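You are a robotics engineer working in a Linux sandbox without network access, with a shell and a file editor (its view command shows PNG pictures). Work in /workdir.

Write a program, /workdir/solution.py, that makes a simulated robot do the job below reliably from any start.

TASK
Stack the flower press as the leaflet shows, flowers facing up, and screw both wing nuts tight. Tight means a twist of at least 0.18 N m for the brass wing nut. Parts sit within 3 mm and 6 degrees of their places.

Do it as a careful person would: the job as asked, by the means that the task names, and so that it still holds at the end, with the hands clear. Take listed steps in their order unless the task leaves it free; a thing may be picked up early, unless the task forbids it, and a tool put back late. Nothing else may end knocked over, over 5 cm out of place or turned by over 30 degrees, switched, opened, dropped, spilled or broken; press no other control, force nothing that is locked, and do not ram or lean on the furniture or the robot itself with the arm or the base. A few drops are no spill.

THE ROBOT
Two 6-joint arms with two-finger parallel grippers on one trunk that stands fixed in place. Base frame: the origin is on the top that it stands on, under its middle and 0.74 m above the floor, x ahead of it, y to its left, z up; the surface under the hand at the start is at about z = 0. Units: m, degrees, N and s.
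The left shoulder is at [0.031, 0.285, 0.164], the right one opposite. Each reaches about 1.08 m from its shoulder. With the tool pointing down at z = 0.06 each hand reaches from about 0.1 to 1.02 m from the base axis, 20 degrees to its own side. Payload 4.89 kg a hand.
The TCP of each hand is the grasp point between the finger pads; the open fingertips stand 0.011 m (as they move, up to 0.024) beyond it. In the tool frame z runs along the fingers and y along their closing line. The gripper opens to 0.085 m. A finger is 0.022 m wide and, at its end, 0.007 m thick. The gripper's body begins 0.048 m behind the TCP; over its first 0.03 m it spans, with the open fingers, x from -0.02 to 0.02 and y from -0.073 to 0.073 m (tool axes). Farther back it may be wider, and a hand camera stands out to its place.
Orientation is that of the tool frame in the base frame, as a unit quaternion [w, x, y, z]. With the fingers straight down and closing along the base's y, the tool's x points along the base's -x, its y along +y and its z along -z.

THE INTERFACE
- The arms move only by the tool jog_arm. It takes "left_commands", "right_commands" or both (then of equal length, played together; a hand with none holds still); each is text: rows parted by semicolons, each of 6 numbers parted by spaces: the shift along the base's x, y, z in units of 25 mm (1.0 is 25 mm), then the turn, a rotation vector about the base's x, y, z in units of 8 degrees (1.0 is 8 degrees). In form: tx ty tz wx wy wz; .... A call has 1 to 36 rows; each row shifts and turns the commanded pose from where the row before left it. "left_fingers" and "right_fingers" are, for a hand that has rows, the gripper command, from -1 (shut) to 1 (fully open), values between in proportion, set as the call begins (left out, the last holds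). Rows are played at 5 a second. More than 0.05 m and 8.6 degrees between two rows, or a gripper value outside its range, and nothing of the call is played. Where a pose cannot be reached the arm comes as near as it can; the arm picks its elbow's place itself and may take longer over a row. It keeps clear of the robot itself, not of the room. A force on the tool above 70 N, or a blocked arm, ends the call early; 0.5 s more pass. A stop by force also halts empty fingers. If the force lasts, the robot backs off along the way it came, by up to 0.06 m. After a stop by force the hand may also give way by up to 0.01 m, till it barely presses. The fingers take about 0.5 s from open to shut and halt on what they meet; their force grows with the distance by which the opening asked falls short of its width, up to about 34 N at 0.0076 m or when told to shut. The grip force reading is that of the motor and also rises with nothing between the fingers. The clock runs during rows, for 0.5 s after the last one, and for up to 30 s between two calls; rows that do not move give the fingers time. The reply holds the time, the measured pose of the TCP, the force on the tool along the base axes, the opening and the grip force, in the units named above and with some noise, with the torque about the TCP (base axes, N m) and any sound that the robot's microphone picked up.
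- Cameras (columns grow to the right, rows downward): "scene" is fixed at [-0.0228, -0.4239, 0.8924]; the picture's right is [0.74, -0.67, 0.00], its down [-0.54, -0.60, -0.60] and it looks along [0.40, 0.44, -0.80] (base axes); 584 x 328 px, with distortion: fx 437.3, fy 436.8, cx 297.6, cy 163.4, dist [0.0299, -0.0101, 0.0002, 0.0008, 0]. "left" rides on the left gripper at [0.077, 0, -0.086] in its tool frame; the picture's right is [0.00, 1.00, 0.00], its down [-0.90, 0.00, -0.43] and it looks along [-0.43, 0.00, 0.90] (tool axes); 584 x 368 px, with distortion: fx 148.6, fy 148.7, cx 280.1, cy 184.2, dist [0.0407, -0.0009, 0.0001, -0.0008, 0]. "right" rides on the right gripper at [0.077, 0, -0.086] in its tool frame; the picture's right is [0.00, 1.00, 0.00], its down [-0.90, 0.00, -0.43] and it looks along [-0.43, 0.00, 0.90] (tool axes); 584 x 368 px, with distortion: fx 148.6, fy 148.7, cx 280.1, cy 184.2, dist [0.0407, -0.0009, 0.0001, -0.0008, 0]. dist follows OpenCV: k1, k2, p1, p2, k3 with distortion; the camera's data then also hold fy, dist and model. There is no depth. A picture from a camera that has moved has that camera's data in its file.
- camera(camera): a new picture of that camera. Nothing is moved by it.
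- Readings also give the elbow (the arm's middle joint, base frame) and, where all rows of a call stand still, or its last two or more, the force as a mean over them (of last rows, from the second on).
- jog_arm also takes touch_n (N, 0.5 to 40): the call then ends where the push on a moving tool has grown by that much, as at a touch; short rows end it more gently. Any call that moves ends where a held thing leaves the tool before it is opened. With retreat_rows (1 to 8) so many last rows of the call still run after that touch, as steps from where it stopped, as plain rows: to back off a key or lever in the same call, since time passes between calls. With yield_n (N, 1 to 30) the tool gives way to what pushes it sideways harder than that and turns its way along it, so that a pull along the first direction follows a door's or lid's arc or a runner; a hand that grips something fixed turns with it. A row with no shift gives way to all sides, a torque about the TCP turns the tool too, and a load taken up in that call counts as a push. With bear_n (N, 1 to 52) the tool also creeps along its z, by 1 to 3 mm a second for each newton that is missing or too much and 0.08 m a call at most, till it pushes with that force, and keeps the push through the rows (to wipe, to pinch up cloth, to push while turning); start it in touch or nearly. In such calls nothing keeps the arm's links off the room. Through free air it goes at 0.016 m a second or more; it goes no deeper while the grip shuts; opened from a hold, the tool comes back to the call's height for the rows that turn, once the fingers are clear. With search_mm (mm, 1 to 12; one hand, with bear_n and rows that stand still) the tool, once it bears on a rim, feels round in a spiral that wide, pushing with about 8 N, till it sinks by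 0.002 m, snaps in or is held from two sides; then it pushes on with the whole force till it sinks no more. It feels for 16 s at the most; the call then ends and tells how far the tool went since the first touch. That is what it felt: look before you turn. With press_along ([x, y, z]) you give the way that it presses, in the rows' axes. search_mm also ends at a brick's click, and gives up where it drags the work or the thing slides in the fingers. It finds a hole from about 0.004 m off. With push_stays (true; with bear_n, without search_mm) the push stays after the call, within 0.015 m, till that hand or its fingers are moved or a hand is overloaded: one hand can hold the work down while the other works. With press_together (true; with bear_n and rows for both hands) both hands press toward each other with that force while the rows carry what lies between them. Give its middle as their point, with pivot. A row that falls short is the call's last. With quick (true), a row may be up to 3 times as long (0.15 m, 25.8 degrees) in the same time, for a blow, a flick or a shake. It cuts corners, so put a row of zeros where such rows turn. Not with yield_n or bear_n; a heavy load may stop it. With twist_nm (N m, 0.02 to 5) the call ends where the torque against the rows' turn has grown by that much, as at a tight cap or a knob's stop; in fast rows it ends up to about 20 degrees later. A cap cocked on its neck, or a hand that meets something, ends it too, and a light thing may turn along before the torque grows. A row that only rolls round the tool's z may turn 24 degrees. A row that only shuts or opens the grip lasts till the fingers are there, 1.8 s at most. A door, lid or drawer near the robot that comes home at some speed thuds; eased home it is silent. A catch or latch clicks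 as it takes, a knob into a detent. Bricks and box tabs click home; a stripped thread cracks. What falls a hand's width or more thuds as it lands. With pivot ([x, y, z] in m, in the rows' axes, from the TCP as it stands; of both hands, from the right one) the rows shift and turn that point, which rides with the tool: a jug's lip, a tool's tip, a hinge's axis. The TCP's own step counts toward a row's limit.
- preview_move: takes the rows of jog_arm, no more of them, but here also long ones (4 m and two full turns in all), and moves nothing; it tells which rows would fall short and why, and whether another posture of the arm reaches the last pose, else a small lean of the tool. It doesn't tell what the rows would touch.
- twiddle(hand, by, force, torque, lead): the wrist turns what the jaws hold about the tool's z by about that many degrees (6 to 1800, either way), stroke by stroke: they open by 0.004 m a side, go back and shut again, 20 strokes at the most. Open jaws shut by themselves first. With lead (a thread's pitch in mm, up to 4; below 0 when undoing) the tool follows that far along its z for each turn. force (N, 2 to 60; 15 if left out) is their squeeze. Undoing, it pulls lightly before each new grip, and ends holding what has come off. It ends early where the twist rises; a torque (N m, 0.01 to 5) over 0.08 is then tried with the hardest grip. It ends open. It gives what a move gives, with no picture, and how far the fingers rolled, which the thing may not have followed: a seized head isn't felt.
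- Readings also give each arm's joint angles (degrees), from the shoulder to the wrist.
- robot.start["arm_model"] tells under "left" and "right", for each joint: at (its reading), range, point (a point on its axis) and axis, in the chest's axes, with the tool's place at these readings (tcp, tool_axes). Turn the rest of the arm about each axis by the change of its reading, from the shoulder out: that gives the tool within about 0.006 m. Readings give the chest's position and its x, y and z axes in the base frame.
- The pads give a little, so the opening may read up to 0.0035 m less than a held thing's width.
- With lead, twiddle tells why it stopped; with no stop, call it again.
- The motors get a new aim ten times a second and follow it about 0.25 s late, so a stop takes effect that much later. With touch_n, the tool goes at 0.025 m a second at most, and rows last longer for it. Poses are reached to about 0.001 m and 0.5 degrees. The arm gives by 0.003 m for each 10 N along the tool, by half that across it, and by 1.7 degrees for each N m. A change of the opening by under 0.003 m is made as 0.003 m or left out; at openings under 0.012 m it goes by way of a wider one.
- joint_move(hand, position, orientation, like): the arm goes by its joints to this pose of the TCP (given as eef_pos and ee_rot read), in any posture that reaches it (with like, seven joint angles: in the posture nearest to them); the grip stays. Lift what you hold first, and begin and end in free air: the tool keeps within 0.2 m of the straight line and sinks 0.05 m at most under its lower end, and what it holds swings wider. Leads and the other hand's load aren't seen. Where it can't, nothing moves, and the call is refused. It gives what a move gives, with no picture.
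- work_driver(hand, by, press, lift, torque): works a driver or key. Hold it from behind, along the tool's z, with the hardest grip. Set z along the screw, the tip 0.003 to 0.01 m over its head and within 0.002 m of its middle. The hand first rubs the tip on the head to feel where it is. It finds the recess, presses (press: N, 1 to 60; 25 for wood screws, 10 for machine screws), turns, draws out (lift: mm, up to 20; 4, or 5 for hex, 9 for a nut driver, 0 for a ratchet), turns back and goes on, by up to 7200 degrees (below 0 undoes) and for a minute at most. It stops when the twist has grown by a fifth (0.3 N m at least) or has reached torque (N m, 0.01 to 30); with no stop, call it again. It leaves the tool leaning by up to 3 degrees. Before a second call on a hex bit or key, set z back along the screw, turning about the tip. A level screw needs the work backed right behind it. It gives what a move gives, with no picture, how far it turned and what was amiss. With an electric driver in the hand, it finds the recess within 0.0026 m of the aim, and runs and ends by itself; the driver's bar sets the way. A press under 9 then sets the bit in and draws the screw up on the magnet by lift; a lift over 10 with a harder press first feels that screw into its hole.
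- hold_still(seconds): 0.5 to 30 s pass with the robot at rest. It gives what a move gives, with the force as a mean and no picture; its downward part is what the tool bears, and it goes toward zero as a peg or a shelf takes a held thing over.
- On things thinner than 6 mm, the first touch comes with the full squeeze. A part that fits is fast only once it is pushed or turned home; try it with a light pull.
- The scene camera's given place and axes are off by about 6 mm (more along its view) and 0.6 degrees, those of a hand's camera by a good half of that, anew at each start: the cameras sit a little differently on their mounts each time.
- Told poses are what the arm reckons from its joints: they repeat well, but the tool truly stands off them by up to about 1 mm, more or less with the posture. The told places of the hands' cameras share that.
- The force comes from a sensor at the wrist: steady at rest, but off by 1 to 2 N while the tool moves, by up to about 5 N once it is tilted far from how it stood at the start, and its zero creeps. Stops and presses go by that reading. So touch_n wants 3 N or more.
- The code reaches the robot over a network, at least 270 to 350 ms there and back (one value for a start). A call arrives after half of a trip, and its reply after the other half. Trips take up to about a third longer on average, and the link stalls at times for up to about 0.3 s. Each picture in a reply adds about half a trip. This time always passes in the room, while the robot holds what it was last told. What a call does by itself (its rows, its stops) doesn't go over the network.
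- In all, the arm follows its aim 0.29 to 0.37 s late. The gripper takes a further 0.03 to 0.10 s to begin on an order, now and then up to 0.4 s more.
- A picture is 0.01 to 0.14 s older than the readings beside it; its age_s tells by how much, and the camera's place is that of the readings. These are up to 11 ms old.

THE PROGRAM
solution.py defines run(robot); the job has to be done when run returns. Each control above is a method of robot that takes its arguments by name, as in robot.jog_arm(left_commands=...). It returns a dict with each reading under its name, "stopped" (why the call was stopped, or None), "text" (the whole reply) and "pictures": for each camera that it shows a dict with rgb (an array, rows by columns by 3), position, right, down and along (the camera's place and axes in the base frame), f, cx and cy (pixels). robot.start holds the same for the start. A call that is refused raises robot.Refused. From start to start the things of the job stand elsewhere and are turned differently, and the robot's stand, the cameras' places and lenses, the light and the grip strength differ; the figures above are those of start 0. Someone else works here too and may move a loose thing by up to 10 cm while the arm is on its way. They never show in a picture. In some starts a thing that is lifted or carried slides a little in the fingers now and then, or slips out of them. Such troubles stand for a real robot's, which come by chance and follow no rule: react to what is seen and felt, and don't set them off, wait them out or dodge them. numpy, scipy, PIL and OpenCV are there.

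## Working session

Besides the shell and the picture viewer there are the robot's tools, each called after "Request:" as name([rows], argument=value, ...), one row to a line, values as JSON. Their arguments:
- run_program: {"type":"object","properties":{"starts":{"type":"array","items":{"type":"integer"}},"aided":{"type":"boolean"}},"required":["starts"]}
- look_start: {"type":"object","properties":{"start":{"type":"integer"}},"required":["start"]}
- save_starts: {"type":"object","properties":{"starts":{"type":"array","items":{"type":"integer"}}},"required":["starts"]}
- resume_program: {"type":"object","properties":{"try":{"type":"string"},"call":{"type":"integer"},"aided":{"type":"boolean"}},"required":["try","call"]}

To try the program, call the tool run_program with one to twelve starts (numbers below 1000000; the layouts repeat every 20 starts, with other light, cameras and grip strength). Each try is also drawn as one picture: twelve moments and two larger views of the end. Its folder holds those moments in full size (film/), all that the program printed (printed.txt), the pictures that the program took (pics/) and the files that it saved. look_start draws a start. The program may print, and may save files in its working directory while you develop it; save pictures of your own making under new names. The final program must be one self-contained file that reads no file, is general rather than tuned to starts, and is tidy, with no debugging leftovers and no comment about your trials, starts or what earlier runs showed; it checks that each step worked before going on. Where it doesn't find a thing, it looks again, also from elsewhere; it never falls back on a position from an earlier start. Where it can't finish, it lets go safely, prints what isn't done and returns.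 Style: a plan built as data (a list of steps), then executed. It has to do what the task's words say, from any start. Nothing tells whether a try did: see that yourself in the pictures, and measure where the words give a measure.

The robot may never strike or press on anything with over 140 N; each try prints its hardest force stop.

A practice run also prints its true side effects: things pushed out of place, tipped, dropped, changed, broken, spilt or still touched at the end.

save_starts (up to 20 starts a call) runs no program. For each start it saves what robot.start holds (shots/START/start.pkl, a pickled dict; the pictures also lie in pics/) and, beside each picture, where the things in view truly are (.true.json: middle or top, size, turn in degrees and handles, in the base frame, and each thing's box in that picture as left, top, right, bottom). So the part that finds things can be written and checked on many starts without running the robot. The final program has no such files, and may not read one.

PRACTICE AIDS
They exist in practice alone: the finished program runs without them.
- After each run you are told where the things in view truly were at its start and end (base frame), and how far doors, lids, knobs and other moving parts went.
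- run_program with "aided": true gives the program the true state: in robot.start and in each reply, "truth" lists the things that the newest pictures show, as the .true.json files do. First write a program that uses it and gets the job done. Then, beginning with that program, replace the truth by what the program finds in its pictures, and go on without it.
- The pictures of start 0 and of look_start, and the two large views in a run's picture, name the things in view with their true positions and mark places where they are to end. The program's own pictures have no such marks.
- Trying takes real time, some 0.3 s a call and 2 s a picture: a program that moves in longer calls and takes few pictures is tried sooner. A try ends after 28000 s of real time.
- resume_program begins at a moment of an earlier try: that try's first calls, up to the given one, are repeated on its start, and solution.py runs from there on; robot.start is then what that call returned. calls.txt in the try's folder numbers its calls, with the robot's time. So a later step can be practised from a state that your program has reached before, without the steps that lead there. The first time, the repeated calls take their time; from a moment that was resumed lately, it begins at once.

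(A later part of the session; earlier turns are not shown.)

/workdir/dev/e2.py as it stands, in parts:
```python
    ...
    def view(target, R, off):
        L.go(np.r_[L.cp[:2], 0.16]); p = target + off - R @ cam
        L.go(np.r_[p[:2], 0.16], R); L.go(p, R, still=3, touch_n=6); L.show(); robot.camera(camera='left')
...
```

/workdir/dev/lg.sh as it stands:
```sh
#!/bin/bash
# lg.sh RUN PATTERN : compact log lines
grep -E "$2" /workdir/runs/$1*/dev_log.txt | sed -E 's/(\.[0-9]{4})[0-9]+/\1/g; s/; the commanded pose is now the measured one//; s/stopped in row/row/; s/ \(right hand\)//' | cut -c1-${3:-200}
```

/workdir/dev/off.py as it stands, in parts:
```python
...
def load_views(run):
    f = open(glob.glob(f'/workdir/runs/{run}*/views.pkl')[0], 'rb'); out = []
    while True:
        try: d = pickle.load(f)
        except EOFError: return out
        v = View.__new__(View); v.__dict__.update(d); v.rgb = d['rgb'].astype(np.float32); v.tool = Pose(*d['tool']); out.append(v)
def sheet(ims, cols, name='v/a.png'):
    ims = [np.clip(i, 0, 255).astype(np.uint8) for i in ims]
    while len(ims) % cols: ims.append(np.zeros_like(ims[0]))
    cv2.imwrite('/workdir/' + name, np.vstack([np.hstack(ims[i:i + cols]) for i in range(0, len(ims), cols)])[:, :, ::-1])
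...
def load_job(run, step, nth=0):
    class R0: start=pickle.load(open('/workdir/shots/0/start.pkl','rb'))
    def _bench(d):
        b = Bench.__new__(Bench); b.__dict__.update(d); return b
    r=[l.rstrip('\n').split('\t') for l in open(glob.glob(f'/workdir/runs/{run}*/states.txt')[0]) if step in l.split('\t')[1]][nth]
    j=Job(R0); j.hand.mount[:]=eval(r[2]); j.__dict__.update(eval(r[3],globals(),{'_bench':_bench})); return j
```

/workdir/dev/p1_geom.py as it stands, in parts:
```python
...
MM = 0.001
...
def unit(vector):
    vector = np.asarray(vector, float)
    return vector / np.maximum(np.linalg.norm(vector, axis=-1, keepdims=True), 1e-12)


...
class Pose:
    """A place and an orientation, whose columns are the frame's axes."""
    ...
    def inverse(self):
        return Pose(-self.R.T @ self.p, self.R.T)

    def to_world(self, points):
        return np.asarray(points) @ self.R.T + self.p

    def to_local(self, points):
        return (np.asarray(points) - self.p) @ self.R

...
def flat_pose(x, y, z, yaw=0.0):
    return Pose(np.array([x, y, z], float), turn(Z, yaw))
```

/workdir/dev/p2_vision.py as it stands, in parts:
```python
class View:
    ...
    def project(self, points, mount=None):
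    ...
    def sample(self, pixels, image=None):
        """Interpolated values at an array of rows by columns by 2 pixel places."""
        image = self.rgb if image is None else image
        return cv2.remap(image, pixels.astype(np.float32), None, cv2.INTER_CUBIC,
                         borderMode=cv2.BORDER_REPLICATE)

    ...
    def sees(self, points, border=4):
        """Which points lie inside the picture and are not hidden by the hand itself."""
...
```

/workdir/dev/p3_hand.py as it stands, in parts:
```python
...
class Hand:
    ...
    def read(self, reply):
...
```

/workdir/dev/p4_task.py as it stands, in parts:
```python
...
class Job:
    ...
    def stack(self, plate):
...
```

```bash
cd /workdir && dev/lg.sh 014_start48 "STEP|TROUBLE|grasp|took|set down|nut c|TEXT|in hand|leaflet" 240 | tail -90
```

```text
#0 STEP make room 0
#3 STEP find the parts 8
#13 STEP calibrate the hand's camera 22
#35 STEP measure the bolts and the leaflet 64.3
#48 leaflet [0.0340 -0.0000 0.0000] -1.123 0.8602
#48 STEP stack the yellow pad 99.4
#65    took 0.052 0.052 False [0.1311 -0.0823 -0.1785] [0.8000 -0.9000 0.0000]
#77 STEP stack the pink pad 147.6
#97    took 0.052 0.052 False [0.2635 -0.1080 0.4215] [0.0000 -0.9000 0.5000]
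#110 STEP stack the blue pad 198.4
#128    took 0.052 0.052 False [-0.1219 0.1875 -0.0785] [0.1000 -0.6000 0.9000]
#141 STEP stack the white pad 246.1
#161    took 0.052 0.052 False [-0.7317 0.4697 -0.8785] [0.2000 -0.2000 0.5000]
#174 STEP stack the wooden top 295.6
#194    took 0.052 0.052 False [-0.1653 -0.0765 -0.0785] [-0.3000 -1.60 2.00]
#207 STEP screw the first wing nut tight 343.8
#232 nut c [368.1 -47.7  19.5] axis head 156 tilt 92.5 roll 25.7 span 67 low 10.1 0.7995 (((0.481 0.254 0.012) 139 26) ((0.368 -0.048 0.018) -115 90))
#232 grasp 0.0346 ([0.1277 -0.0565 0.0000] -23.88) [0.3633 -0.0483 0.0376] True
#243    took 0.0346 0.0343 True [-0.5970 0.9311 0.9278] [-1.30 -1.50 6.80]
#244 TROUBLE screw the first wing nut tight the hand was stopped: row 7: the held thing left the tool
#247 STEP screw the first wing nut tight 414.2
#263 nut c [401.3 -56.4  16.5] axis head -19 tilt 122.8 roll -2.7 span 73 low 9.4 0.7849 (((0.481 0.254 0.012) 139 26) ((0.401 -0.056 0.017) -106 120))
#263 grasp 0.0346 ([-0.0667 0.0205 0.0000] -17.11) [0.4049 -0.0562 0.0359] True
#271    took 0.0346 0.0343 True [0.0114 0.6026 0.1742] [-1.00 -0.2000 5.90]
#275 in hand [1.10 -0.5393 -0.4504] [-2.16 -0.7770 -3.85] 0.7832 0.0343 (((0.481 0.254 0.012) 138 26) ((0.375 -0.129 0.03) 91 88))
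#276 set down True [0.3793 -0.4232 2.85] 0.0343 [-0.7000 0.4000 2.80]
#288 nut c [ 370.6 -129.1   17.2] axis head -180 tilt 121.8 roll 2.7 span 92 low 10.2 0.7871 (((0.481 0.254 0.012) 138 26) ((0.371 -0.129 0.017) 92 120))
#288 grasp 0.0346 ([0.0698 0.0025 -0.0000] 2.089) [0.3672 -0.1305 0.0362] True
#299    took 0.0346 0.0343 True [-1.02 0.7354 0.5111] [0.1000 0.7000 6.10]
#303 in hand [-0.8204 0.2644 -0.4702] [-0.2144 -4.51 -2.22] 0.8528 0.0343 (((0.481 0.254 0.012) 138 26) ((0.375 -0.13 0.03) 93 88))
#304 set down True [0.0384 -0.3796 3.32] 0.0343 [-0.7000 0.3000 1.90]
#316 nut c [ 370.2 -130.2   17.4] axis head -176 tilt 122.4 roll -1.3 span -85 low 10.6 0.7902 (((0.481 0.254 0.012) 138 26) ((0.37 -0.13 0.017) 95 120))
#316 grasp 0.0346 ([0.0000 -0.0000 0.0000] 5.11) [0.3668 -0.1304 0.0343] True
#324    took 0.0346 0.0343 True [-0.5504 0.3944 0.2441] [-0.1000 -1.60 5.70]
#328 in hand [-0.4308 0.1877 -0.2607] [3.94 -5.48 2.18] 0.851 0.0343 (((0.481 0.254 0.012) 138 26) ((0.375 -0.131 0.03) 95 88))
#329 set down True [0.5569 -0.0444 2.90] 0.0343 [-0.9000 0.5000 2.30]
#341 nut c [ 370.2 -131.1   17. ] axis head -177 tilt 122.0 roll -1.0 span -86 low 10.4 0.801 (((0.481 0.254 0.012) 138 26) ((0.37 -0.131 0.017) 94 120))
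#341 grasp 0.0346 ([0.0000 -0.0000 0.0000] -176) [0.3667 -0.1313 0.0344] True
#352    took 0.0346 0.0343 True [0.5861 0.0380 0.0532] [-1.70 -0.6000 9.40]
#354   TEXT jog_arm heard: thud
#354 TROUBLE screw the first wing nut tight the hand was stopped: row 7: the held thing left the tool
#357 STEP screw the first wing nut tight 625.1
#391 nut c [ 301.3 -133.3   17.3] axis head -178 tilt 123.7 roll -0.2 span 92 low 10.7 0.7665 (((0.481 0.254 0.012) 138 26) ((0.301 -0.133 0.017) 93 120))
#391 grasp 0.0346 ([0.0000 -0.0000 0.0000] -178.3) [0.2979 -0.1334 0.0344] True
#402    took 0.0346 0.0343 True [0.1167 -0.2922 -2.73] [-0.9000 1.70 6.00]
#406 in hand [0.2174 0.0666 -0.0795] [1.14 -1.61 0.1751] 0.7904 0.0343 (((0.481 0.254 0.012) 138 26) ((0.375 -0.13 0.03) 92 86))
#407 set down True [0.1780 0.0783 0.8817] 0.0343 [-1.20 -0.2000 1.80]
#419 nut c [ 375.  -132.3   18.3] axis head -180 tilt 88.4 roll 21.4 span 90 low 10.5 0.7887 (((0.481 0.254 0.012) 138 26) ((0.375 -0.132 0.018) 89 90))
#419 grasp 0.0346 ([0.0698 0.0002 -0.0000] 0.1695) [0.3709 -0.1335 0.0359] True
#430    took 0.0346 0.034 True [0.2456 0.1371 0.5346] [-0.1000 -3.70 7.30]
#431 TROUBLE screw the first wing nut tight the hand was stopped: row 6: the held thing left the tool
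#434 STEP screw the first wing nut tight 771.7
#450 nut c [ 399.3 -131.3   18.1] axis head 0 tilt 90.2 roll 20.6 span 90 low 10.4 0.7754 (((0.481 0.254 0.012) 138 26) ((0.399 -0.131 0.018) 90 90))
#450 grasp 0.0346 ([0.0698 0.0003 -0.0000] -179.8) [0.4034 -0.1324 0.0359] True
#461    took 0.0346 0.0343 True [0.5087 -0.0153 0.3466] [-2.50 -1.20 7.60]
#465 in hand [-0.1323 -0.3983 -0.3411] [-0.4259 1.65 2.19] 0.8271 0.034 (((0.481 0.254 0.012) 138 26) ((0.266 0.123 0.095) 7 18))
#466 set down True [-0.9536 0.4411 -0.6300] 0.026 [-1.00 -1.40 0.3000]
#478 nut c [274.2 145.6  81.7] axis head -138 tilt 1.9 roll 1.0 span 102 low 72.1 0.7274 (((0.481 0.254 0.012) 138 26) ((0.273 0.146 0.08) 101 0))
#478 grasp 0.015 ([0.0000 -0.0000 0.0000] -78.35) [0.2742 0.1456 0.0980] False
#489    took 0.015 0.0151 False [-0.1237 0.1004 0.7652] [0.2000 -1.20 0.7000]
#491 in hand [-0.9929 0.5315 -0.0176] [-6.86 4.43 -0.5677] 0.7311 0.0151 (((0.481 0.254 0.012) 138 26) ((0.274 0.146 0.08) 101 0))
#495 in hand [-0.7635 0.4057 -0.0316] [-3.79 12.79 0.0732] 0.8021 0.0151 (((0.481 0.254 0.012) 138 26) ((0.264 0.017 0.098) 19 1))
#603 STEP screw the second wing nut tight 1083
#628 nut c [482.  254.   12.2] axis head -25 tilt 23.5 roll 22.7 span 139 low 0.6 0.71 (((0.481 0.254 0.012) 137 25) ((0.264 0.018 0.08) 0 0))
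#628 grasp 0.0035 ([0.0000 -0.0000 0.0000] -38.6) [0.4839 0.2531 0.0372] False
#642    took 0.0035 0.0036 False [-0.4759 0.6010 0.0506] [0.1000 0.0000 3.00]
#647 in hand [-0.8026 0.9240 0.3464] [0.2900 1.28 -0.6834] 0.1951 0.0036 (((0.265 0.124 0.093) 27 7) ((0.264 0.018 0.08) 0 0))
#647 TROUBLE screw the second wing nut tight the nut is not held as it should be
#653 STEP screw the second wing nut tight 1184
#669 nut c [483.9 258.8  11. ] axis head -77 tilt 2.8 roll 2.5 span 132 low 1.2 0.7363 (((0.483 0.259 0.01) 131 0) ((0.264 0.018 0.08) 0 0))
#669 grasp 0.0346 ([0.0935 -0.1037 0.0000] 42.05) [0.4813 0.2565 0.0382] True
#679    took 0.0346 0.0343 True [0.1522 0.6930 2.60] [-1.40 -1.30 3.40]
#683 in hand [-2.25 0.1957 0.2785] [-1.08 -3.94 -1.45] 0.7675 0.0343 (((0.265 0.125 0.093) -10 0) ((0.264 0.018 0.08) 0 0))
#684 set down True [-0.2328 0.2534 -0.3020] 0.0343 [-0.1000 -0.8000 1.70]
#696 nut c [265.2 125.3  83.2] axis head -153 tilt 1.5 roll -1.2 span 170 low 73.6 0.7223 (((0.265 0.125 0.08) -10 0) ((0.264 0.018 0.08) 0 0))
#696 grasp 0.015 ([0.0000 -0.0000 0.0000] -10.31) [0.2652 0.1253 0.0980] False
#710    took 0.015 0.0151 False [-0.2379 -0.2515 -0.3348] [-0.5000 -1.00 1.00]
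#712 in hand [-1.36 0.1844 -0.0103] [-2.57 -0.1237 -1.07] 0.7583 0.0151 (((0.265 0.125 0.08) -10 0) ((0.264 0.018 0.08) 0 0))
#715 in hand [-2.07 0.2398 -0.0783] [-4.98 11.84 -1.79] 0.8287 0.0151 (((0.265 0.163 0.098) -151 1) ((0.264 0.018 0.08) 0 0))
#826 STEP check the second wing nut 1502
#841 STEP check the first wing nut 1527
#861 STEP take the hand away 1559
```

```bash
cd /workdir && ls runs/014_start55; sed -n 273,290p runs/014_start55/calls.txt | cut -c1-420; grep -E "^#(27[5-9]|28[0-9]) " runs/014_start55/dev_log.txt | cut -c1-400
```

```text
calls.txt
dev_log.txt
film
film.png
pics
printed.txt
solution.py
states.txt
views.pkl
273 452.0 s jog_arm
274 453.2 s jog_arm
275 457.5 s jog_arm
276 460.8 s jog_arm
277 462.0 s jog_arm
278 462.3 s camera
279 464.7 s jog_arm
280 466.0 s jog_arm
281 467.1 s jog_arm
282 468.1 s jog_arm
283 469.4 s jog_arm
284 470.7 s jog_arm
285 471.9 s jog_arm
286 473.0 s jog_arm
287 474.2 s jog_arm
288 477.6 s jog_arm
289 478.8 s jog_arm
290 479.1 s camera
#278 in hand [0.2135 0.5996 0.4834] [6.95 -0.7677 0.2625] 0.8143 0.0344 (((0.51 0.268 0.018) 72 90) ((0.315 0.122 0.095) -23 19))
#279 set down True [-0.6963 0.0050 -0.3033] 0.0344 [0.0000 1.00 4.50]
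#282 TROUBLE screw the first wing nut tight the hand cannot reach its aim
#286 TROUBLE let go safely the hand cannot reach its aim
#286 STEP screw the first wing nut tight 473
```

```bash
cd /workdir && dev/lg.sh 014_start50 "STEP|TROUBLE|grasp|took|set down|nut c|TEXT|in hand|leaflet" 240 | tail -70; python3 -c "
import pickle
s=pickle.load(open('shots/0/start.pkl','rb'))
print(s['arm_model']['right'])"
```

```text
#423    took 0.0346 0.0344 True [0.0236 0.2965 0.0294] [-4.00 -0.7000 12.10]
#427 in hand [2.84 -0.0243 1.68] [-1.09 -2.12 1.61] 0.8754 0.0344 (((0.491 0.048 0.018) 22 90) ((0.422 -0.23 0.029) 91 88))
#428 set down True [-0.2378 -0.0340 2.17] 0.0344 [-0.4000 1.10 0.1000]
#440 nut c [ 416.4 -230.1   16.9] axis head -180 tilt 121.2 roll -0.1 span 90 low 10.6 0.7893 (((0.491 0.048 0.018) 22 90) ((0.417 -0.23 0.017) 91 120))
#440 grasp 0.0346 ([0.0000 -0.0000 0.0000] 0.3302) [0.4129 -0.2301 0.0344] True
#451    took 0.0346 0.0344 True [-0.4377 0.3308 -0.0191] [-1.00 -0.2000 5.90]
#455 in hand [-0.7941 0.1848 -0.5096] [-0.5545 -3.08 0.0201] 0.8664 0.0344 (((0.491 0.048 0.018) 22 90) ((0.426 -0.23 0.031) 90 89))
#456 set down True [0.4662 -0.0989 1.99] 0.0344 [-0.8000 1.00 -0.1000]
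#468 nut c [ 419.1 -229.4   17.4] axis head 180 tilt 120.8 roll 1.0 span -91 low 10.9 0.7944 (((0.491 0.048 0.018) 22 90) ((0.419 -0.229 0.017) 90 120))
#468 grasp 0.0346 ([0.0000 -0.0000 0.0000] -1.071) [0.4156 -0.2294 0.0344] True
#479    took 0.0346 0.0344 True [0.4125 0.0660 0.0515] [-1.10 -0.1000 6.20]
#480   TEXT jog_arm heard: thud
#480 TROUBLE screw the first wing nut tight the hand was stopped: row 7: the held thing left the tool
#483 STEP screw the first wing nut tight 885.2
#499 nut c [ 428.1 -230.8   17.4] axis head 178 tilt 123.7 roll 0.3 span -92 low 10.7 0.7956 (((0.491 0.048 0.018) 22 90) ((0.428 -0.231 0.017) 89 120))
#499 grasp 0.0346 ([0.0000 -0.0000 0.0000] -2.143) [0.4247 -0.2307 0.0344] True
#508    took 0.0346 0.0344 True [-0.3323 0.1661 0.1711] [-6.40 -1.90 16.30]
#512 in hand [-0.4580 0.1515 -0.3126] [0.2270 -1.29 -0.2136] 0.8642 0.0344 (((0.491 0.048 0.018) 22 90) ((0.425 -0.229 0.03) 89 87))
#513 set down True [0.1874 0.4654 2.52] 0.0344 [-0.7000 1.10 -0.2000]
#525 nut c [ 420.3 -229.    17.1] axis head 178 tilt 121.9 roll 0.5 span -92 low 10.6 0.7905 (((0.491 0.048 0.018) 22 90) ((0.42 -0.229 0.017) 89 120))
#525 grasp 0.0346 ([0.0000 -0.0000 0.0000] -2.047) [0.4168 -0.2289 0.0344] True
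#536    took 0.0346 0.0344 True [-0.0936 0.2738 0.1692] [-5.50 -2.00 15.20]
#540 in hand [-0.2690 0.0983 -0.1916] [0.0187 -3.53 0.9355] 0.8799 0.0344 (((0.491 0.048 0.018) 22 90) ((0.425 -0.229 0.03) 87 87))
#541 set down True [0.4385 -0.2640 2.32] 0.0344 [-0.1000 1.50 0.1000]
#553 nut c [ 420.2 -229.3   17.1] axis head 174 tilt 122.8 roll 0.7 span 85 low 10.5 0.8013 (((0.491 0.048 0.018) 22 90) ((0.421 -0.229 0.017) 85 120))
#553 grasp 0.0346 ([0.0000 -0.0000 0.0000] 174.9) [0.4168 -0.2289 0.0344] True
#564    took 0.0346 0.0344 True [-0.5908 -0.0743 0.1608] [-0.3000 -0.2000 3.60]
#568 in hand [0.3460 0.0927 -0.1039] [1.33 -0.5648 0.1280] 0.7894 0.0344 (((0.491 0.048 0.018) 22 90) ((0.426 -0.228 0.03) 85 88))
#569 set down True [0.5364 0.9076 2.30] 0.0344 [-0.5000 1.10 0.2000]
#581 nut c [ 421.2 -227.8   17.1] axis head 174 tilt 122.3 roll -0.1 span 84 low 10.6 0.7774 (((0.491 0.048 0.018) 22 90) ((0.421 -0.228 0.017) 85 120))
#581 grasp 0.0346 ([0.0000 -0.0000 0.0000] 174.1) [0.4177 -0.2274 0.0344] True
#590    took 0.0346 0.0344 True [-0.3463 0.6267 0.0789] [-2.50 -1.30 9.50]
#594 in hand [-0.1206 -0.0986 0.0616] [0.7966 0.1030 -1.79] 0.7855 0.0344 (((0.491 0.048 0.018) 22 90) ((0.426 -0.229 0.031) 86 88))
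#595 set down True [0.6127 0.1835 2.12] 0.0344 [-0.3000 0.6000 0.5000]
#607 nut c [ 421.2 -228.4   17.2] axis head 177 tilt 120.3 roll 0.3 span -94 low 11.0 0.7931 (((0.491 0.048 0.018) 22 90) ((0.421 -0.228 0.017) 87 120))
#607 grasp 0.0346 ([0.0000 -0.0000 0.0000] -3.557) [0.4176 -0.2282 0.0344] True
#618    took 0.0346 0.0344 True [-0.7155 0.9069 0.0732] [0.0000 0.6000 3.90]
#622 in hand [-0.9478 0.1886 -0.5791] [-0.4009 -3.02 0.5000] 0.8624 0.0344 (((0.491 0.048 0.018) 22 90) ((0.425 -0.229 0.03) 87 90))
#623 set down True [0.4280 -0.2208 2.16] 0.0344 [-0.9000 0.7000 0.1000]
#635 nut c [ 421.7 -228.9   17.2] axis head 178 tilt 122.3 roll -0.4 span 88 low 10.7 0.7823 (((0.491 0.048 0.018) 22 90) ((0.422 -0.229 0.017) 88 120))
#635 grasp 0.0346 ([0.0000 -0.0000 0.0000] 177.5) [0.4183 -0.2288 0.0344] True
#646    took 0.0346 0.0344 True [-0.5750 -0.1273 0.2712] [0.5000 0.4000 3.20]
#650 in hand [0.4692 0.3685 -0.1676] [0.9730 -3.65 0.9962] 0.7559 0.0344 (((0.491 0.048 0.018) 22 90) ((0.425 -0.228 0.029) 71 87))
#651 set down True [0.6548 -0.1331 2.21] 0.0344 [-0.7000 0.2000 0.3000]
#654 TROUBLE screw the first wing nut tight the nut does not go onto its bolt
#657 STEP screw the first wing nut tight 1227
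#673 nut c [ 421.2 -227.    17.2] axis head 159 tilt 121.6 roll 0.3 span -111 low 10.8 0.7924 (((0.491 0.048 0.018) 22 90) ((0.421 -0.227 0.017) 70 120))
#673 grasp 0.0346 ([0.0000 -0.0000 0.0000] -20.87) [0.4179 -0.2258 0.0344] True
#684    took 0.0346 0.0344 True [0.8429 0.5494 0.1739] [-3.00 0.4000 9.70]
#688 in hand [-0.5644 0.2052 -0.3619] [1.71 -4.69 1.22] 0.8553 0.0344 (((0.491 0.048 0.018) 22 90) ((0.426 -0.229 0.031) 84 88))
#689 set down True [0.2849 0.5072 1.73] 0.0344 [-0.7000 1.30 0.3000]
#701 nut c [ 421.1 -228.2   16.9] axis head 175 tilt 121.7 roll 1.0 span -96 low 10.3 0.7904 (((0.491 0.048 0.018) 22 90) ((0.421 -0.228 0.017) 85 120))
#701 grasp 0.0346 ([0.0000 -0.0000 0.0000] -5.751) [0.4176 -0.2279 0.0344] True
#712    took 0.0346 0.0344 True [-0.0656 -0.0211 0.0516] [-1.90 0.3000 8.80]
#716 in hand [-0.2582 0.1158 -0.1781] [-0.4117 -4.16 0.4083] 0.8717 0.0344 (((0.491 0.048 0.018) 22 90) ((0.425 -0.229 0.031) 85 88))
#717 set down True [0.5414 -0.1232 2.19] 0.0344 [-0.4000 1.40 0.0000]
#729 nut c [ 420.9 -229.    17.3] axis head 174 tilt 122.6 roll 0.4 span -96 low 10.8 0.7838 (((0.491 0.048 0.018) 22 90) ((0.421 -0.229 0.017) 85 120))
#729 grasp 0.0346 ([0.0000 -0.0000 0.0000] -6.029) [0.4175 -0.2286 0.0344] True
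#740    took 0.0346 0.0344 True [-0.7657 0.6040 -0.0282] [-2.00 -0.9000 7.80]
#744 in hand [1.15 -0.0585 0.7198] [0.0555 -2.50 1.02] 0.8758 0.0344 (((0.491 0.049 0.018) 22 90) ((0.424 -0.229 0.03) 84 86))
#745 set down True [-0.0091 -0.2151 2.74] 0.0344 [-0.8000 1.20 -0.1000]
#757 nut c [ 418.3 -228.8   17. ] axis head 174 tilt 122.0 roll 0.8 span -97 low 10.4 0.79 (((0.491 0.049 0.018) 22 90) ((0.418 -0.229 0.017) 84 120))
#757 grasp 0.0346 ([0.0000 -0.0000 0.0000] -6.646) [0.4148 -0.2284 0.0344] True
#768    took 0.0346 0.0344 True [-0.4826 0.6832 0.2601] [-2.40 0.1000 9.70]
#772 in hand [-0.2925 0.1348 -0.1838] [-0.6518 -2.42 0.3079] 0.8715 0.0344 (((0.491 0.049 0.018) 22 90) ((0.426 -0.229 0.03) 84 88))
#773 set down True [0.1762 -0.2858 2.99] 0.0344 [-0.6000 0.8000 -0.1000]
#785 nut c [ 420.5 -228.8   16.8] axis head 173 tilt 121.2 roll -1.0 span 82 low 10.3 0.7928 (((0.491 0.049 0.018) 22 90) ((0.421 -0.229 0.017) 83 120))
#785 grasp 0.0346 ([0.0000 -0.0000 0.0000] 172.5) [0.4170 -0.2284 0.0344] True
#796    took 0.0346 0.0344 True [0.1523 -0.1765 0.0533] [-2.20 -0.9000 8.50]
#797 TROUBLE screw the first wing nut tight the hand was stopped: row 6: the held thing left the tool
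{'at': [-2.2, -11.25, 0.0, 98.48, 87.19, 89.97, -2.18], 'range': [[-170.0, 170.0], [-95.0, 112.0], [0.0, 0.0], [2.0, 164.0], [-66.0, 273.0], [-170.0, 170.0], [-175.0, 175.0]], 'point': [[0.06, -0.42, 0.0], [0.0653, -0.2821, 0.0], [0.0653, -0.2821, 0.0], [-0.0226, -0.4098, 0.4169], [0.3687, -0.4249, 0.4358], [0.3735, -0.298, 0.4358], [0.4734, -0.3017, 0.3358]], 'axis': [[0.0, 0.0, 1.0], [0.0384, 0.9993, 0.0], [0.0, 0.0, 0.0], [0.0384, 0.9993, 0.0], [-0.0384, -0.9993, 0.0], [-0.9993, 0.0384, 0.0006], [-0.0006, 0.0006, -1.0]], 'slides': [False, False, False, False, False, False, False], 'tcp': [0.4733, -0.3017, 0.1937], 'tool_axes': [[-1.0, 0.0004, 0.0006], [0.0004, 1.0, 0.0006], [-0.0006, 0.0006, -1.0]]}
```

```bash
cd /workdir && grep -h "leaflet \[" runs/014_start*/dev_log.txt; ls shots/1 shots/1/pics; python3 - <<'E'
import json,glob
for s in range(20):
    T={}
    for f in glob.glob(f'shots/{s}/pics/*.true.json'):
        d=json.load(open(f)); d=d if isinstance(d,list) else d.get('things',d)
        for t in d: T.setdefault(t['name'],t)
    if s==1: 
        for k,t in T.items(): print({a:b for a,b in t.items() if a!='box'})
    print(s,[(k[:14],t.get('centre') or t.get('top'),t.get('yaw'),t.get('tilt')) for k,t in T.items() if any(w in k for w in('leaf','board','nut'))])
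E
```

```text
#48 leaflet [0.0300 -0.0000 0.0000] -2.009 0.9237
#48 leaflet [0.0340 0.0000 0.0000] -1.961 0.8754
#48 leaflet [0.0280 0.0000 0.0000] 3.982 0.9409
#48 leaflet [0.0160 -0.0000 0.0000] -1.041 0.9239
#48 leaflet [0.0340 0.0000 0.0000] -0.8883 0.878
#48 leaflet [0.0340 -0.0000 0.0000] -1.123 0.8602
#48 leaflet [0.0260 -0.0000 0.0000] 5.065 0.9304
#48 leaflet [0.0340 -0.0000 0.0000] 0.04959 0.895
#48 leaflet [0.0340 -0.0000 0.0000] -1.993 0.9288
#48 leaflet [0.0320 -0.0000 0.0000] 1.07 0.8005
#48 leaflet [0.0240 0.0000 0.0000] 1.04 0.9816
#48 leaflet [0.0340 0.0000 0.0000] -0.9765 0.9087
shots/1:
pics
start.pkl

shots/1/pics:
000_left.json
000_left.png
000_left.true.json
000_right.json
000_right.png
000_right.true.json
000_scene.json
000_scene.png
000_scene.true.json
0 [('brass wing nut', [0.412, 0.2, 0.019], -132.0, 90), ('flower press l', [0.595, 0.026, 0.133], -92.0, 0), ('grey project b', [0.32, 0.04, 0.011], -90.0, 0)]
{'name': 'yellow blotter pad', 'centre': [0.22, -0.14, 0.025], 'size': [0.18, 0.052, 0.008], 'yaw': -90.0, 'tilt': 0, 'foot_top_z': [0.021, 0.029]}
{'name': 'pink blotter pad', 'centre': [0.305, 0.32, 0.025], 'size': [0.18, 0.052, 0.008], 'yaw': -90.0, 'tilt': 0, 'foot_top_z': [0.021, 0.029]}
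{'name': 'blue blotter pad', 'centre': [0.305, -0.14, 0.025], 'size': [0.18, 0.052, 0.008], 'yaw': -90.0, 'tilt': 0, 'foot_top_z': [0.021, 0.029]}
{'name': 'white cover pad', 'centre': [0.22, 0.32, 0.025], 'size': [0.18, 0.052, 0.008], 'yaw': -90.0, 'tilt': 0, 'foot_top_z': [0.021, 0.029]}
{'name': 'flower press top', 'centre': [0.37, 0.09, 0.027], 'size': [0.18, 0.052, 0.012], 'yaw': -90.0, 'tilt': 0, 'foot_top_z': [0.021, 0.033]}
{'name': 'brass wing nut', 'centre': [0.46, 0.146, 0.019], 'size': [0.035, 0.015, 0.019], 'yaw': 72.0, 'tilt': 90, 'foot_top_z': [0.011, 0.026]}
{'name': 'flower press leaflet', 'centre': [0.601, 0.09, 0.133], 'size': [0.42, 0.193, 0.265], 'yaw': -90.0, 'tilt': 0, 'foot_top_z': [0.0, 0.265]}
1 [('brass wing nut', [0.46, 0.146, 0.019], 72.0, 90), ('flower press l', [0.601, 0.09, 0.133], -90.0, 0)]
2 [('brass wing nut', [0.543, -0.132, 0.007], -97.0, 90), ('flower press l', [0.651, -0.01, 0.133], -90.0, 0), ('grey project b', [0.37, -0.01, 0.011], -90.0, 0)]
3 [('brass wing nut', [0.415, 0.213, 0.019], 130.0, 90), ('flower press l', [0.582, 0.041, 0.133], -90.0, 0), ('grey project b', [0.32, 0.09, 0.011], -90.0, 0)]
4 [('brass wing nut', [0.378, 0.311, 0.019], 64.0, 90), ('flower press l', [0.594, 0.145, 0.133], -93.0, 0), ('grey project b', [0.32, 0.09, 0.011], -90.0, 0)]
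5 [('brass wing nut', [0.442, 0.279, 0.019], 165.0, 90), ('flower press l', [0.603, 0.094, 0.133], -90.0, 0), ('grey project b', [0.32, 0.09, 0.011], -90.0, 0)]
6 [('brass wing nut', [0.411, -0.047, 0.019], -76.0, 90), ('flower press l', [0.601, 0.09, 0.133], -90.0, 0), ('grey project b', [0.32, 0.09, 0.011], -90.0, 0)]
7 [('brass wing nut', [0.43, 0.082, 0.019], -38.0, 90), ('flower press l', [0.594, 0.104, 0.133], -92.0, 0), ('grey project b', [0.32, 0.09, 0.011], -90.0, 0)]
8 [('brass wing nut', [0.481, 0.254, 0.012], 139.0, 26), ('flower press l', [0.601, 0.09, 0.133], -90.0, 0), ('grey project b', [0.32, 0.09, 0.011], -90.0, 0)]
9 [('brass wing nut', [0.463, 0.27, 0.019], -114.0, 90), ('flower press l', [0.602, 0.113, 0.133], -90.0, 0), ('grey project b', [0.32, 0.09, 0.011], -90.0, 0)]
10 [('brass wing nut', [0.488, 0.048, 0.019], 22.0, 90), ('flower press l', [0.651, -0.01, 0.133], -90.0, 0), ('grey project b', [0.37, -0.01, 0.011], -90.0, 0)]
11 [('brass wing nut', [0.456, 0.006, 0.019], -92.0, 90), ('flower press l', [0.601, 0.09, 0.133], -90.0, 0), ('grey project b', [0.32, 0.09, 0.011], -90.0, 0)]
12 [('brass wing nut', [0.486, 0.22, 0.019], -112.0, 90), ('flower press l', [0.648, 0.051, 0.133], -90.0, 0), ('grey project b', [0.37, 0.04, 0.011], -90.0, 0)]
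13 [('brass wing nut', [0.406, 0.298, 0.019], 54.0, 90), ('flower press l', [0.6, 0.045, 0.133], -91.0, 0), ('grey project b', [0.32, 0.09, 0.011], -90.0, 0)]
14 [('brass wing nut', [0.436, 0.249, 0.019], -89.0, 90), ('flower press l', [0.59, 0.096, 0.133], -89.0, 0), ('grey project b', [0.32, 0.09, 0.011], -90.0, 0)]
15 [('brass wing nut', [0.511, 0.271, 0.019], 72.0, 90), ('flower press l', [0.646, 0.134, 0.133], -90.0, 0), ('grey project b', [0.37, 0.09, 0.011], -90.0, 0)]
16 [('brass wing nut', [0.438, 0.293, 0.019], 78.0, 90), ('flower press l', [0.589, 0.094, 0.133], -89.0, 0), ('grey project b', [0.32, 0.09, 0.011], -90.0, 0)]
17 [('brass wing nut', [0.463, 0.23, 0.019], 171.0, 90), ('flower press l', [0.64, 0.039, 0.133], -89.0, 0), ('grey project b', [0.37, 0.04, 0.011], -90.0, 0)]
18 [('brass wing nut', [0.425, 0.041, 0.019], 147.0, 90), ('flower press l', [0.601, 0.09, 0.133], -90.0, 0), ('grey project b', [0.32, 0.09, 0.011], -90.0, 0)]
19 [('brass wing nut', [0.438, 0.248, 0.019], -82.0, 90), ('flower press l', [0.602, 0.12, 0.133], -90.0, 0), ('grey project b', [0.32, 0.09, 0.011], -90.0, 0)]
```

```bash
cd /workdir && cat > /tmp/a.py <<'E'
exec(open('/workdir/dev/off.py').read())
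ims=[]
for s in (41,42,46):
    V=[v for v in load_views(f'014_start{s}') if 'sight_nut' in v.by or 'listcomp' in v.by]
    V=V[-3:]
    print([ (v.call,v.by,v.tool.p) for v in V])
    ims+=[v.rgb for v in V]
sheet(ims,3)
E
python3 /tmp/a.py
```

```text
[(530, 'look_from<sight_nut', array([0.46, 0.03, 0.11])), (533, 'look_from<sight_nut', array([0.46, 0.03, 0.11])), (536, 'look_from<sight_nut', array([0.46, 0.03, 0.11]))]
[(485, 'look_from<sight_nut', array([ 0.52, -0.13,  0.11])), (488, 'look_from<sight_nut', array([ 0.52, -0.13,  0.11])), (491, 'look_from<sight_nut', array([ 0.52, -0.13,  0.11]))]
[(482, 'look_from<sight_nut', array([ 0.46, -0.09,  0.11])), (485, 'look_from<sight_nut', array([ 0.46, -0.09,  0.11])), (488, 'look_from<sight_nut', array([ 0.46, -0.09,  0.11]))]
```

View /workdir/v/a.png

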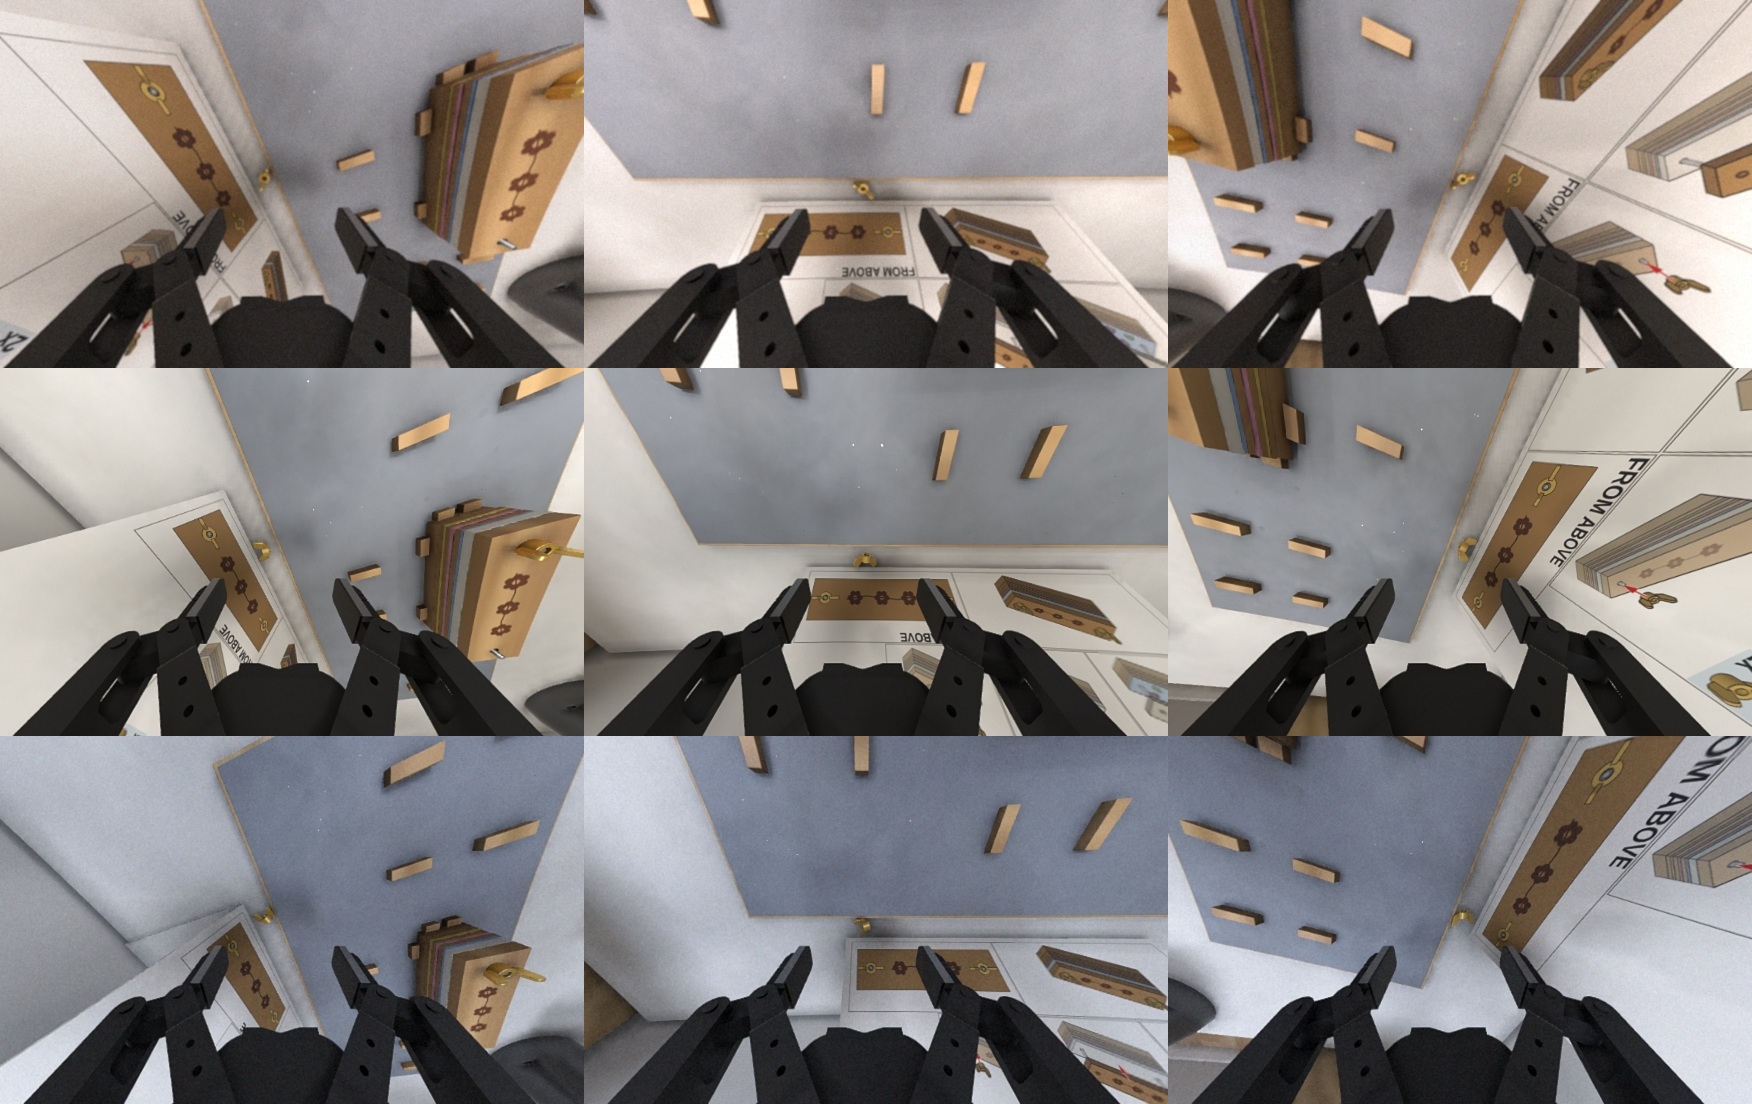

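```bash
cd /workdir && cat > /tmp/a.py <<'E'
exec(open('/workdir/dev/off.py').read())
from scipy.optimize import minimize
def sweep(views, edge, y0, half, top):
    across, up = np.meshgrid(np.linspace(y0-half, y0+half, int(half*1000)), np.linspace(0.005, top, int(top*500)))
    greys = [view.rgb.mean(axis=-1) for view in views]
    def face(slope): return np.stack([up * math.tan(math.radians(slope)), across, up], -1)
    seen = [view.sees(edge.to_world(face(25) + 30 * MM * X)) for view in views]
    def agreement(q):
        foot=edge @ flat_pose(q[0]*MM,0,0,q[1])
        prints = [view.sample(view.project(foot.to_world(face(q[2]))), grey) for view, grey in zip(views, greys)]
        prints = [cv2.GaussianBlur(image,(0,0),0.8) - cv2.GaussianBlur(image, (0, 0), 4) for image in prints]
        pairs = [(prints[i][seen[i] & seen[k]], prints[k][seen[i] & seen[k]]) for i, k in itertools.combinations(range(len(views)), 2)]
        return unit(np.concatenate([a for a, _ in pairs])) @ unit(np.concatenate([b for _, b in pairs]))
    q=max(([g,y,25] for g in range(0,60,3) for y in (-3,0,3)),key=agreement)
    r=minimize(lambda q:-agreement(q),q,method='Nelder-Mead',options=dict(initial_simplex=np.array(q)+np.vstack([np.zeros(3),np.eye(3)*1.5]),xatol=.1,fatol=1e-3))
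    return r.x,-r.fun
for s in (41,42,46,48):
    j=load_job(f'014_start{s}','second wing',0)
    A=load_views(f'014_start{s}')
    V=[v for v in A if 'sight_nut' in v.by][-3:] if s!=48 else [v for v in A if 'sight_nut' in v.by and 615<v.call<629]
    y0=j.bench.edge.to_local(V[0].tool.p)[1]
    print(s,'edge',j.bench.edge.p,j.bench.edge.yaw,'near',y0,sweep(V,j.bench.edge,np.clip(y0,-.1,.1),0.1,0.12))
    O=[v for v in A if 'surveys' in v.by]
    for v in O: v.mount=j.hand.mount
    print('  overview',sweep(O[:3],j.bench.edge,0,0.2,0.2), ' all',len(O),sweep(O[:3]+V,j.bench.edge,0,0.2,0.2))
E
python3 /tmp/a.py
```

```text
41 edge [0.47 0.09 0.  ] 0.03874398207029935 near -0.05804467975242 (array([29.88, -0.59, 31.57]), np.float64(0.902845955848002))
  overview (array([30.14,  0.03, 30.4 ]), np.float64(0.9313133766840147))  all 9 (array([31.24, -0.04, 29.66]), np.float64(0.9279847011934285))
42 edge [ 0.52 -0.01  0.  ] -0.01765225703428421 near -0.12405618086802 (array([31.76,  0.29, 27.43]), np.float64(0.9297118713503657))
  overview (array([37.9 , -1.62, 28.06]), np.float64(0.9146035142816307))  all 9 (array([33.94, -0.17, 27.11]), np.float64(0.9119513557407719))
46 edge [0.47 0.09 0.  ] 0.11167699348418561 near -0.18384052756275002 (array([30.14,  0.22, 29.38]), np.float64(0.9573093685485418))
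  overview (array([29.99,  0.09, 30.67]), np.float64(0.9422590391566603))  all 9 (array([33.11, -0.14, 27.57]), np.float64(0.9315516814241156))
48 edge [0.47 0.09 0.  ] -0.1227935442877333 near 0.16269154438824998 (array([32.51, -0.09, 26.86]), np.float64(0.9376361781231034))
  overview (array([29.88,  0.11, 30.66]), np.float64(0.9342991164101689))  all 12 (array([31.21,  0.12, 29.67]), np.float64(0.9184424941204574))
```

```bash
cd /workdir && cat > /tmp/a.py <<'E'
exec(open('/workdir/dev/off.py').read())
from scipy.optimize import minimize
def sweep(views, edge, y0, half, top, slope):
    across, up = np.meshgrid(np.linspace(y0-half, y0+half, int(half*700)), np.linspace(0.005, top, int(top*350)))
    greys = [view.rgb.mean(axis=-1) for view in views]
    face=np.stack([up * math.tan(math.radians(slope)), across, up], -1)
    seen = [view.sees(edge.to_world(face + 30 * MM * X)) for view in views]
    def agreement(q):
        foot=edge @ flat_pose(q[0]*MM,0,0,q[1])
        prints = [view.sample(view.project(foot.to_world(face)), grey) for view, grey in zip(views, greys)]
        prints = [cv2.GaussianBlur(image,(0,0),0.8) - cv2.GaussianBlur(image, (0, 0), 4) for image in prints]
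        pairs = [(prints[i][seen[i] & seen[k]], prints[k][seen[i] & seen[k]]) for i, k in itertools.combinations(range(len(views)), 2)]
        return unit(np.concatenate([a for a, _ in pairs])) @ unit(np.concatenate([b for _, b in pairs]))
    q=max(([g,y] for g in range(0,60,3) for y in (-3,0,3)),key=agreement)
    r=minimize(lambda q:-agreement(q),q,method='Nelder-Mead',options=dict(initial_simplex=np.array(q)+np.vstack([np.zeros(2),np.eye(2)*1.5]),xatol=.1,fatol=1e-3))
    return r.x,round(-r.fun,3)
for s in (40,41,42,43,46,48,50,51,53,55,57,58):
    j=load_job(f'014_start{s}','first wing',0)
    A=load_views(f'014_start{s}')
    for v in A: v.mount=j.hand.mount
    t=[t for v in A for t in (v.truth or []) if 'leaflet' in t['name']][0]
    foot=flat_pose(*t['centre'][:2],0,t['yaw']+90)@Pose(-t['size'][1]/2*X)
    e=j.bench.edge; loc=e.inverse()@foot
    gap=loc.p[0]+loc.p[1]*math.tan(math.radians(loc.yaw))
    O=[v for v in A if 'surveys' in v.by][:3]
    C=[v for v in A if v.call<=48]
    print(s,'true %.1f %.1f'%(gap*1000,loc.yaw),'overview',sweep(O,e,0,0.2,0.2,27.5),' all',len(C),sweep(C,e,0,0.2,0.2,27.5))
E
time python3 /tmp/a.py
```

```text
40 true 29.0 -2.0 overview (array([28.28, -2.18]), np.float64(0.946))  all 14 (array([28.5 , -2.25]), np.float64(0.96))
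41 true 34.7 -0.0 overview (array([33.57, -0.06]), np.float64(0.931))  all 14 (array([33.66, -0.02]), np.float64(0.949))
42 true 34.4 0.0 overview (array([38.75, -1.81]), np.float64(0.921))  all 14 (array([33.56, -0.31]), np.float64(0.953))
43 true 15.1 0.0 overview (array([14.16, -0.19]), np.float64(0.898))  all 14 (array([15.23, -0.08]), np.float64(0.951))
46 true 34.7 -0.1 overview (array([33.36, -0.11]), np.float64(0.94))  all 14 (array([32.84, -0.12]), np.float64(0.954))
48 true 34.0 0.1 overview (array([33.33, -0.09]), np.float64(0.938))  all 14 (array([32.94, -0.02]), np.float64(0.95))
50 true 34.4 -0.1 overview (array([44.88, -3.36]), np.float64(0.904))  all 14 (array([33.01, -0.11]), np.float64(0.939))
51 true 34.4 -0.0 overview (array([33.17,  0.07]), np.float64(0.939))  all 14 (array([33.31,  0.16]), np.float64(0.953))
53 true 34.4 -1.0 overview (array([32.09, -0.83]), np.float64(0.89))  all 14 (array([33.37, -0.53]), np.float64(0.913))
55 true 29.5 -0.1 overview (array([25.88, -0.83]), np.float64(0.798))  all 14 (array([28.4 , -0.04]), np.float64(0.928))
57 true 23.5 1.0 overview (array([24.7 ,  0.44]), np.float64(0.91))  all 14 (array([22.89,  1.11]), np.float64(0.966))
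58 true 34.5 -0.0 overview (array([33.41, -0.02]), np.float64(0.943))  all 14 (array([33.66, -0.02]), np.float64(0.949))
real	0m35.263s
user	0m59.651s
sys	0m1.664s
```

```bash
cd /workdir && cat > /tmp/a.py <<'E'
exec(open('/workdir/dev/off.py').read())
for s in (40,41,42,43,46,48,50,51,53,55,57,58):
    A=load_views(f'014_start{s}')
    last={}; out=[]
    for v in A:
        for t in v.truth or []:
            if 'nut' in t['name'] or 'centre' not in t: continue
            c=np.array(t['centre']); n=t['name']
            if n in last and np.linalg.norm(c-last[n][0])>0.003 and c[2]<0.03 and last[n][0][2]<0.03: out.append((n,v.call,last[n],c,t['yaw']))
            last[n]=(c,v.call)
    first=[(t['centre'],t['yaw'],t['tilt']) for v in A[:3] for t in v.truth if 'nut' in t['name']]
    print(s,out,sorted(set(map(str,first))))
print({t['name']:t for v in A for t in v.truth}.keys())
print([t for t in A[5].truth if 'base' in t['name']])
E
time python3 /tmp/a.py; for s in 40 41 42 43 46 51 53 57 58; do echo == $s; dev/lg.sh 014_start$s "nut c|TROUBLE" 150 | awk 'NR<=1 || /TROUBLE/' | head -4; done
```

```text
40 [] ['([0.412, 0.2, 0.019], -132.0, 90)', '([0.446, 0.119, 0.019], 101.0, 90)']
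41 [] ['([0.46, 0.146, 0.019], 72.0, 90)', '([0.483, 0.031, 0.01], -129.0, 0)']
42 [] ['([0.498, -0.101, 0.019], 108.0, 90)', '([0.543, -0.132, 0.007], -97.0, 90)']
43 [] ['([0.415, 0.213, 0.019], 130.0, 90)', '([0.436, -0.039, 0.019], 1.0, 90)']
46 [] ['([0.411, -0.046, 0.019], -76.0, 90)', '([0.481, -0.094, 0.009], 15.0, 85)']
48 [] ['([0.369, -0.046, 0.019], -115.0, 90)', '([0.481, 0.254, 0.012], 139.0, 26)']
50 [] ['([0.488, 0.048, 0.019], 22.0, 90)', '([0.504, -0.192, 0.019], 11.0, 90)']
51 [] ['([0.451, -0.07, 0.019], -141.0, 90)', '([0.456, 0.006, 0.019], -92.0, 90)']
53 [] ['([0.406, 0.298, 0.019], 54.0, 90)', '([0.431, -0.117, 0.019], 124.0, 90)']
55 [] ['([0.511, 0.003, 0.019], 117.0, 90)', '([0.511, 0.271, 0.019], 72.0, 90)']
57 [] ['([0.463, 0.229, 0.019], 171.0, 90)', '([0.51, -0.03, 0.019], -91.0, 90)']
58 [] ['([0.425, 0.041, 0.019], 147.0, 90)', '([0.469, -0.082, 0.019], 121.0, 90)']
dict_keys(['yellow blotter pad', 'pink blotter pad', 'blue blotter pad', 'white cover pad', 'flower press top', 'brass wing nut', 'grey project board', 'flower press base', 'flower press leaflet'])
[{'name': 'flower press base', 'centre': [0.265, 0.09, 0.045], 'size': [0.18, 0.052, 0.068], 'yaw': -90.0, 'tilt': 0, 'foot_top_z': [0.011, 0.079]}]
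== 40
#222 nut c [413.5 201.9  19.1] axis head 137 tilt 88.5 roll 19.2 span -133 low 11.5 0.8114 (((0.414 0.202 0.018) -132 90) ((0.446 0.121 0.018) 101 90)
== 41
#237 nut c [459.6 143.2  18.3] axis head -16 tilt 85.0 roll 22.3 span 76 low 10.1 0.7964 (((0.459 0.143 0.018) 72 90) ((0.483 0.031 0.01) -129 0))
#460 TROUBLE screw the second wing nut tight there is no room for the fingers
#479 TROUBLE screw the second wing nut tight there is no room for the fingers
#498 TROUBLE screw the second wing nut tight there is no room for the fingers
== 42
#217 nut c [497.6 -99.1  18.1] axis head 18 tilt 86.7 roll 21.3 span -73 low 10.1 0.8006 (((0.543 -0.132 0.007) -97 90) ((0.497 -0.099 0.018) 108 90))
#415 TROUBLE screw the second wing nut tight there is no room for the fingers
#434 TROUBLE screw the second wing nut tight there is no room for the fingers
#453 TROUBLE screw the second wing nut tight there is no room for the fingers
== 43
#238 nut c [417.2 210.4  18.5] axis head 39 tilt 88.9 roll 18.8 span 130 low 10.9 0.8231 (((0.416 0.211 0.018) 130 90) ((0.433 -0.039 0.018) 1 90))
== 46
#234 nut c [410.  -43.6  18.9] axis head -164 tilt 97.8 roll 21.5 span -77 low 10.0 0.7972 (((0.41 -0.044 0.018) -76 90) ((0.482 -0.094 0.008) 15 85))
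#412 TROUBLE screw the second wing nut tight there is no room for the fingers
#431 TROUBLE screw the second wing nut tight there is no room for the fingers
#450 TROUBLE screw the second wing nut tight there is no room for the fingers
== 51
#230 nut c [449.4 -71.2  19. ] axis head 131 tilt 90.3 roll 21.2 span 41 low 11.1 0.8062 (((0.456 0.003 0.018) -92 90) ((0.449 -0.072 0.018) -141 90))
== 53
#231 nut c [407.6 300.   18.8] axis head -39 tilt 102.1 roll -18.5 span 55 low 10.2 0.7785 (((0.407 0.3 0.018) 54 90) ((0.43 -0.115 0.018) 124 90))
== 57
#224 nut c [460.5 230.2  18.9] axis head 79 tilt 95.9 roll 16.5 span -9 low 11.6 0.7944 (((0.461 0.23 0.018) 171 90) ((0.51 -0.033 0.018) -91 90))
== 58
#95 TROUBLE stack the pink pad the hand was stopped: row 5: the held thing left the tool
real	0m3.233s
user	0m1.893s
sys	0m1.419s
```

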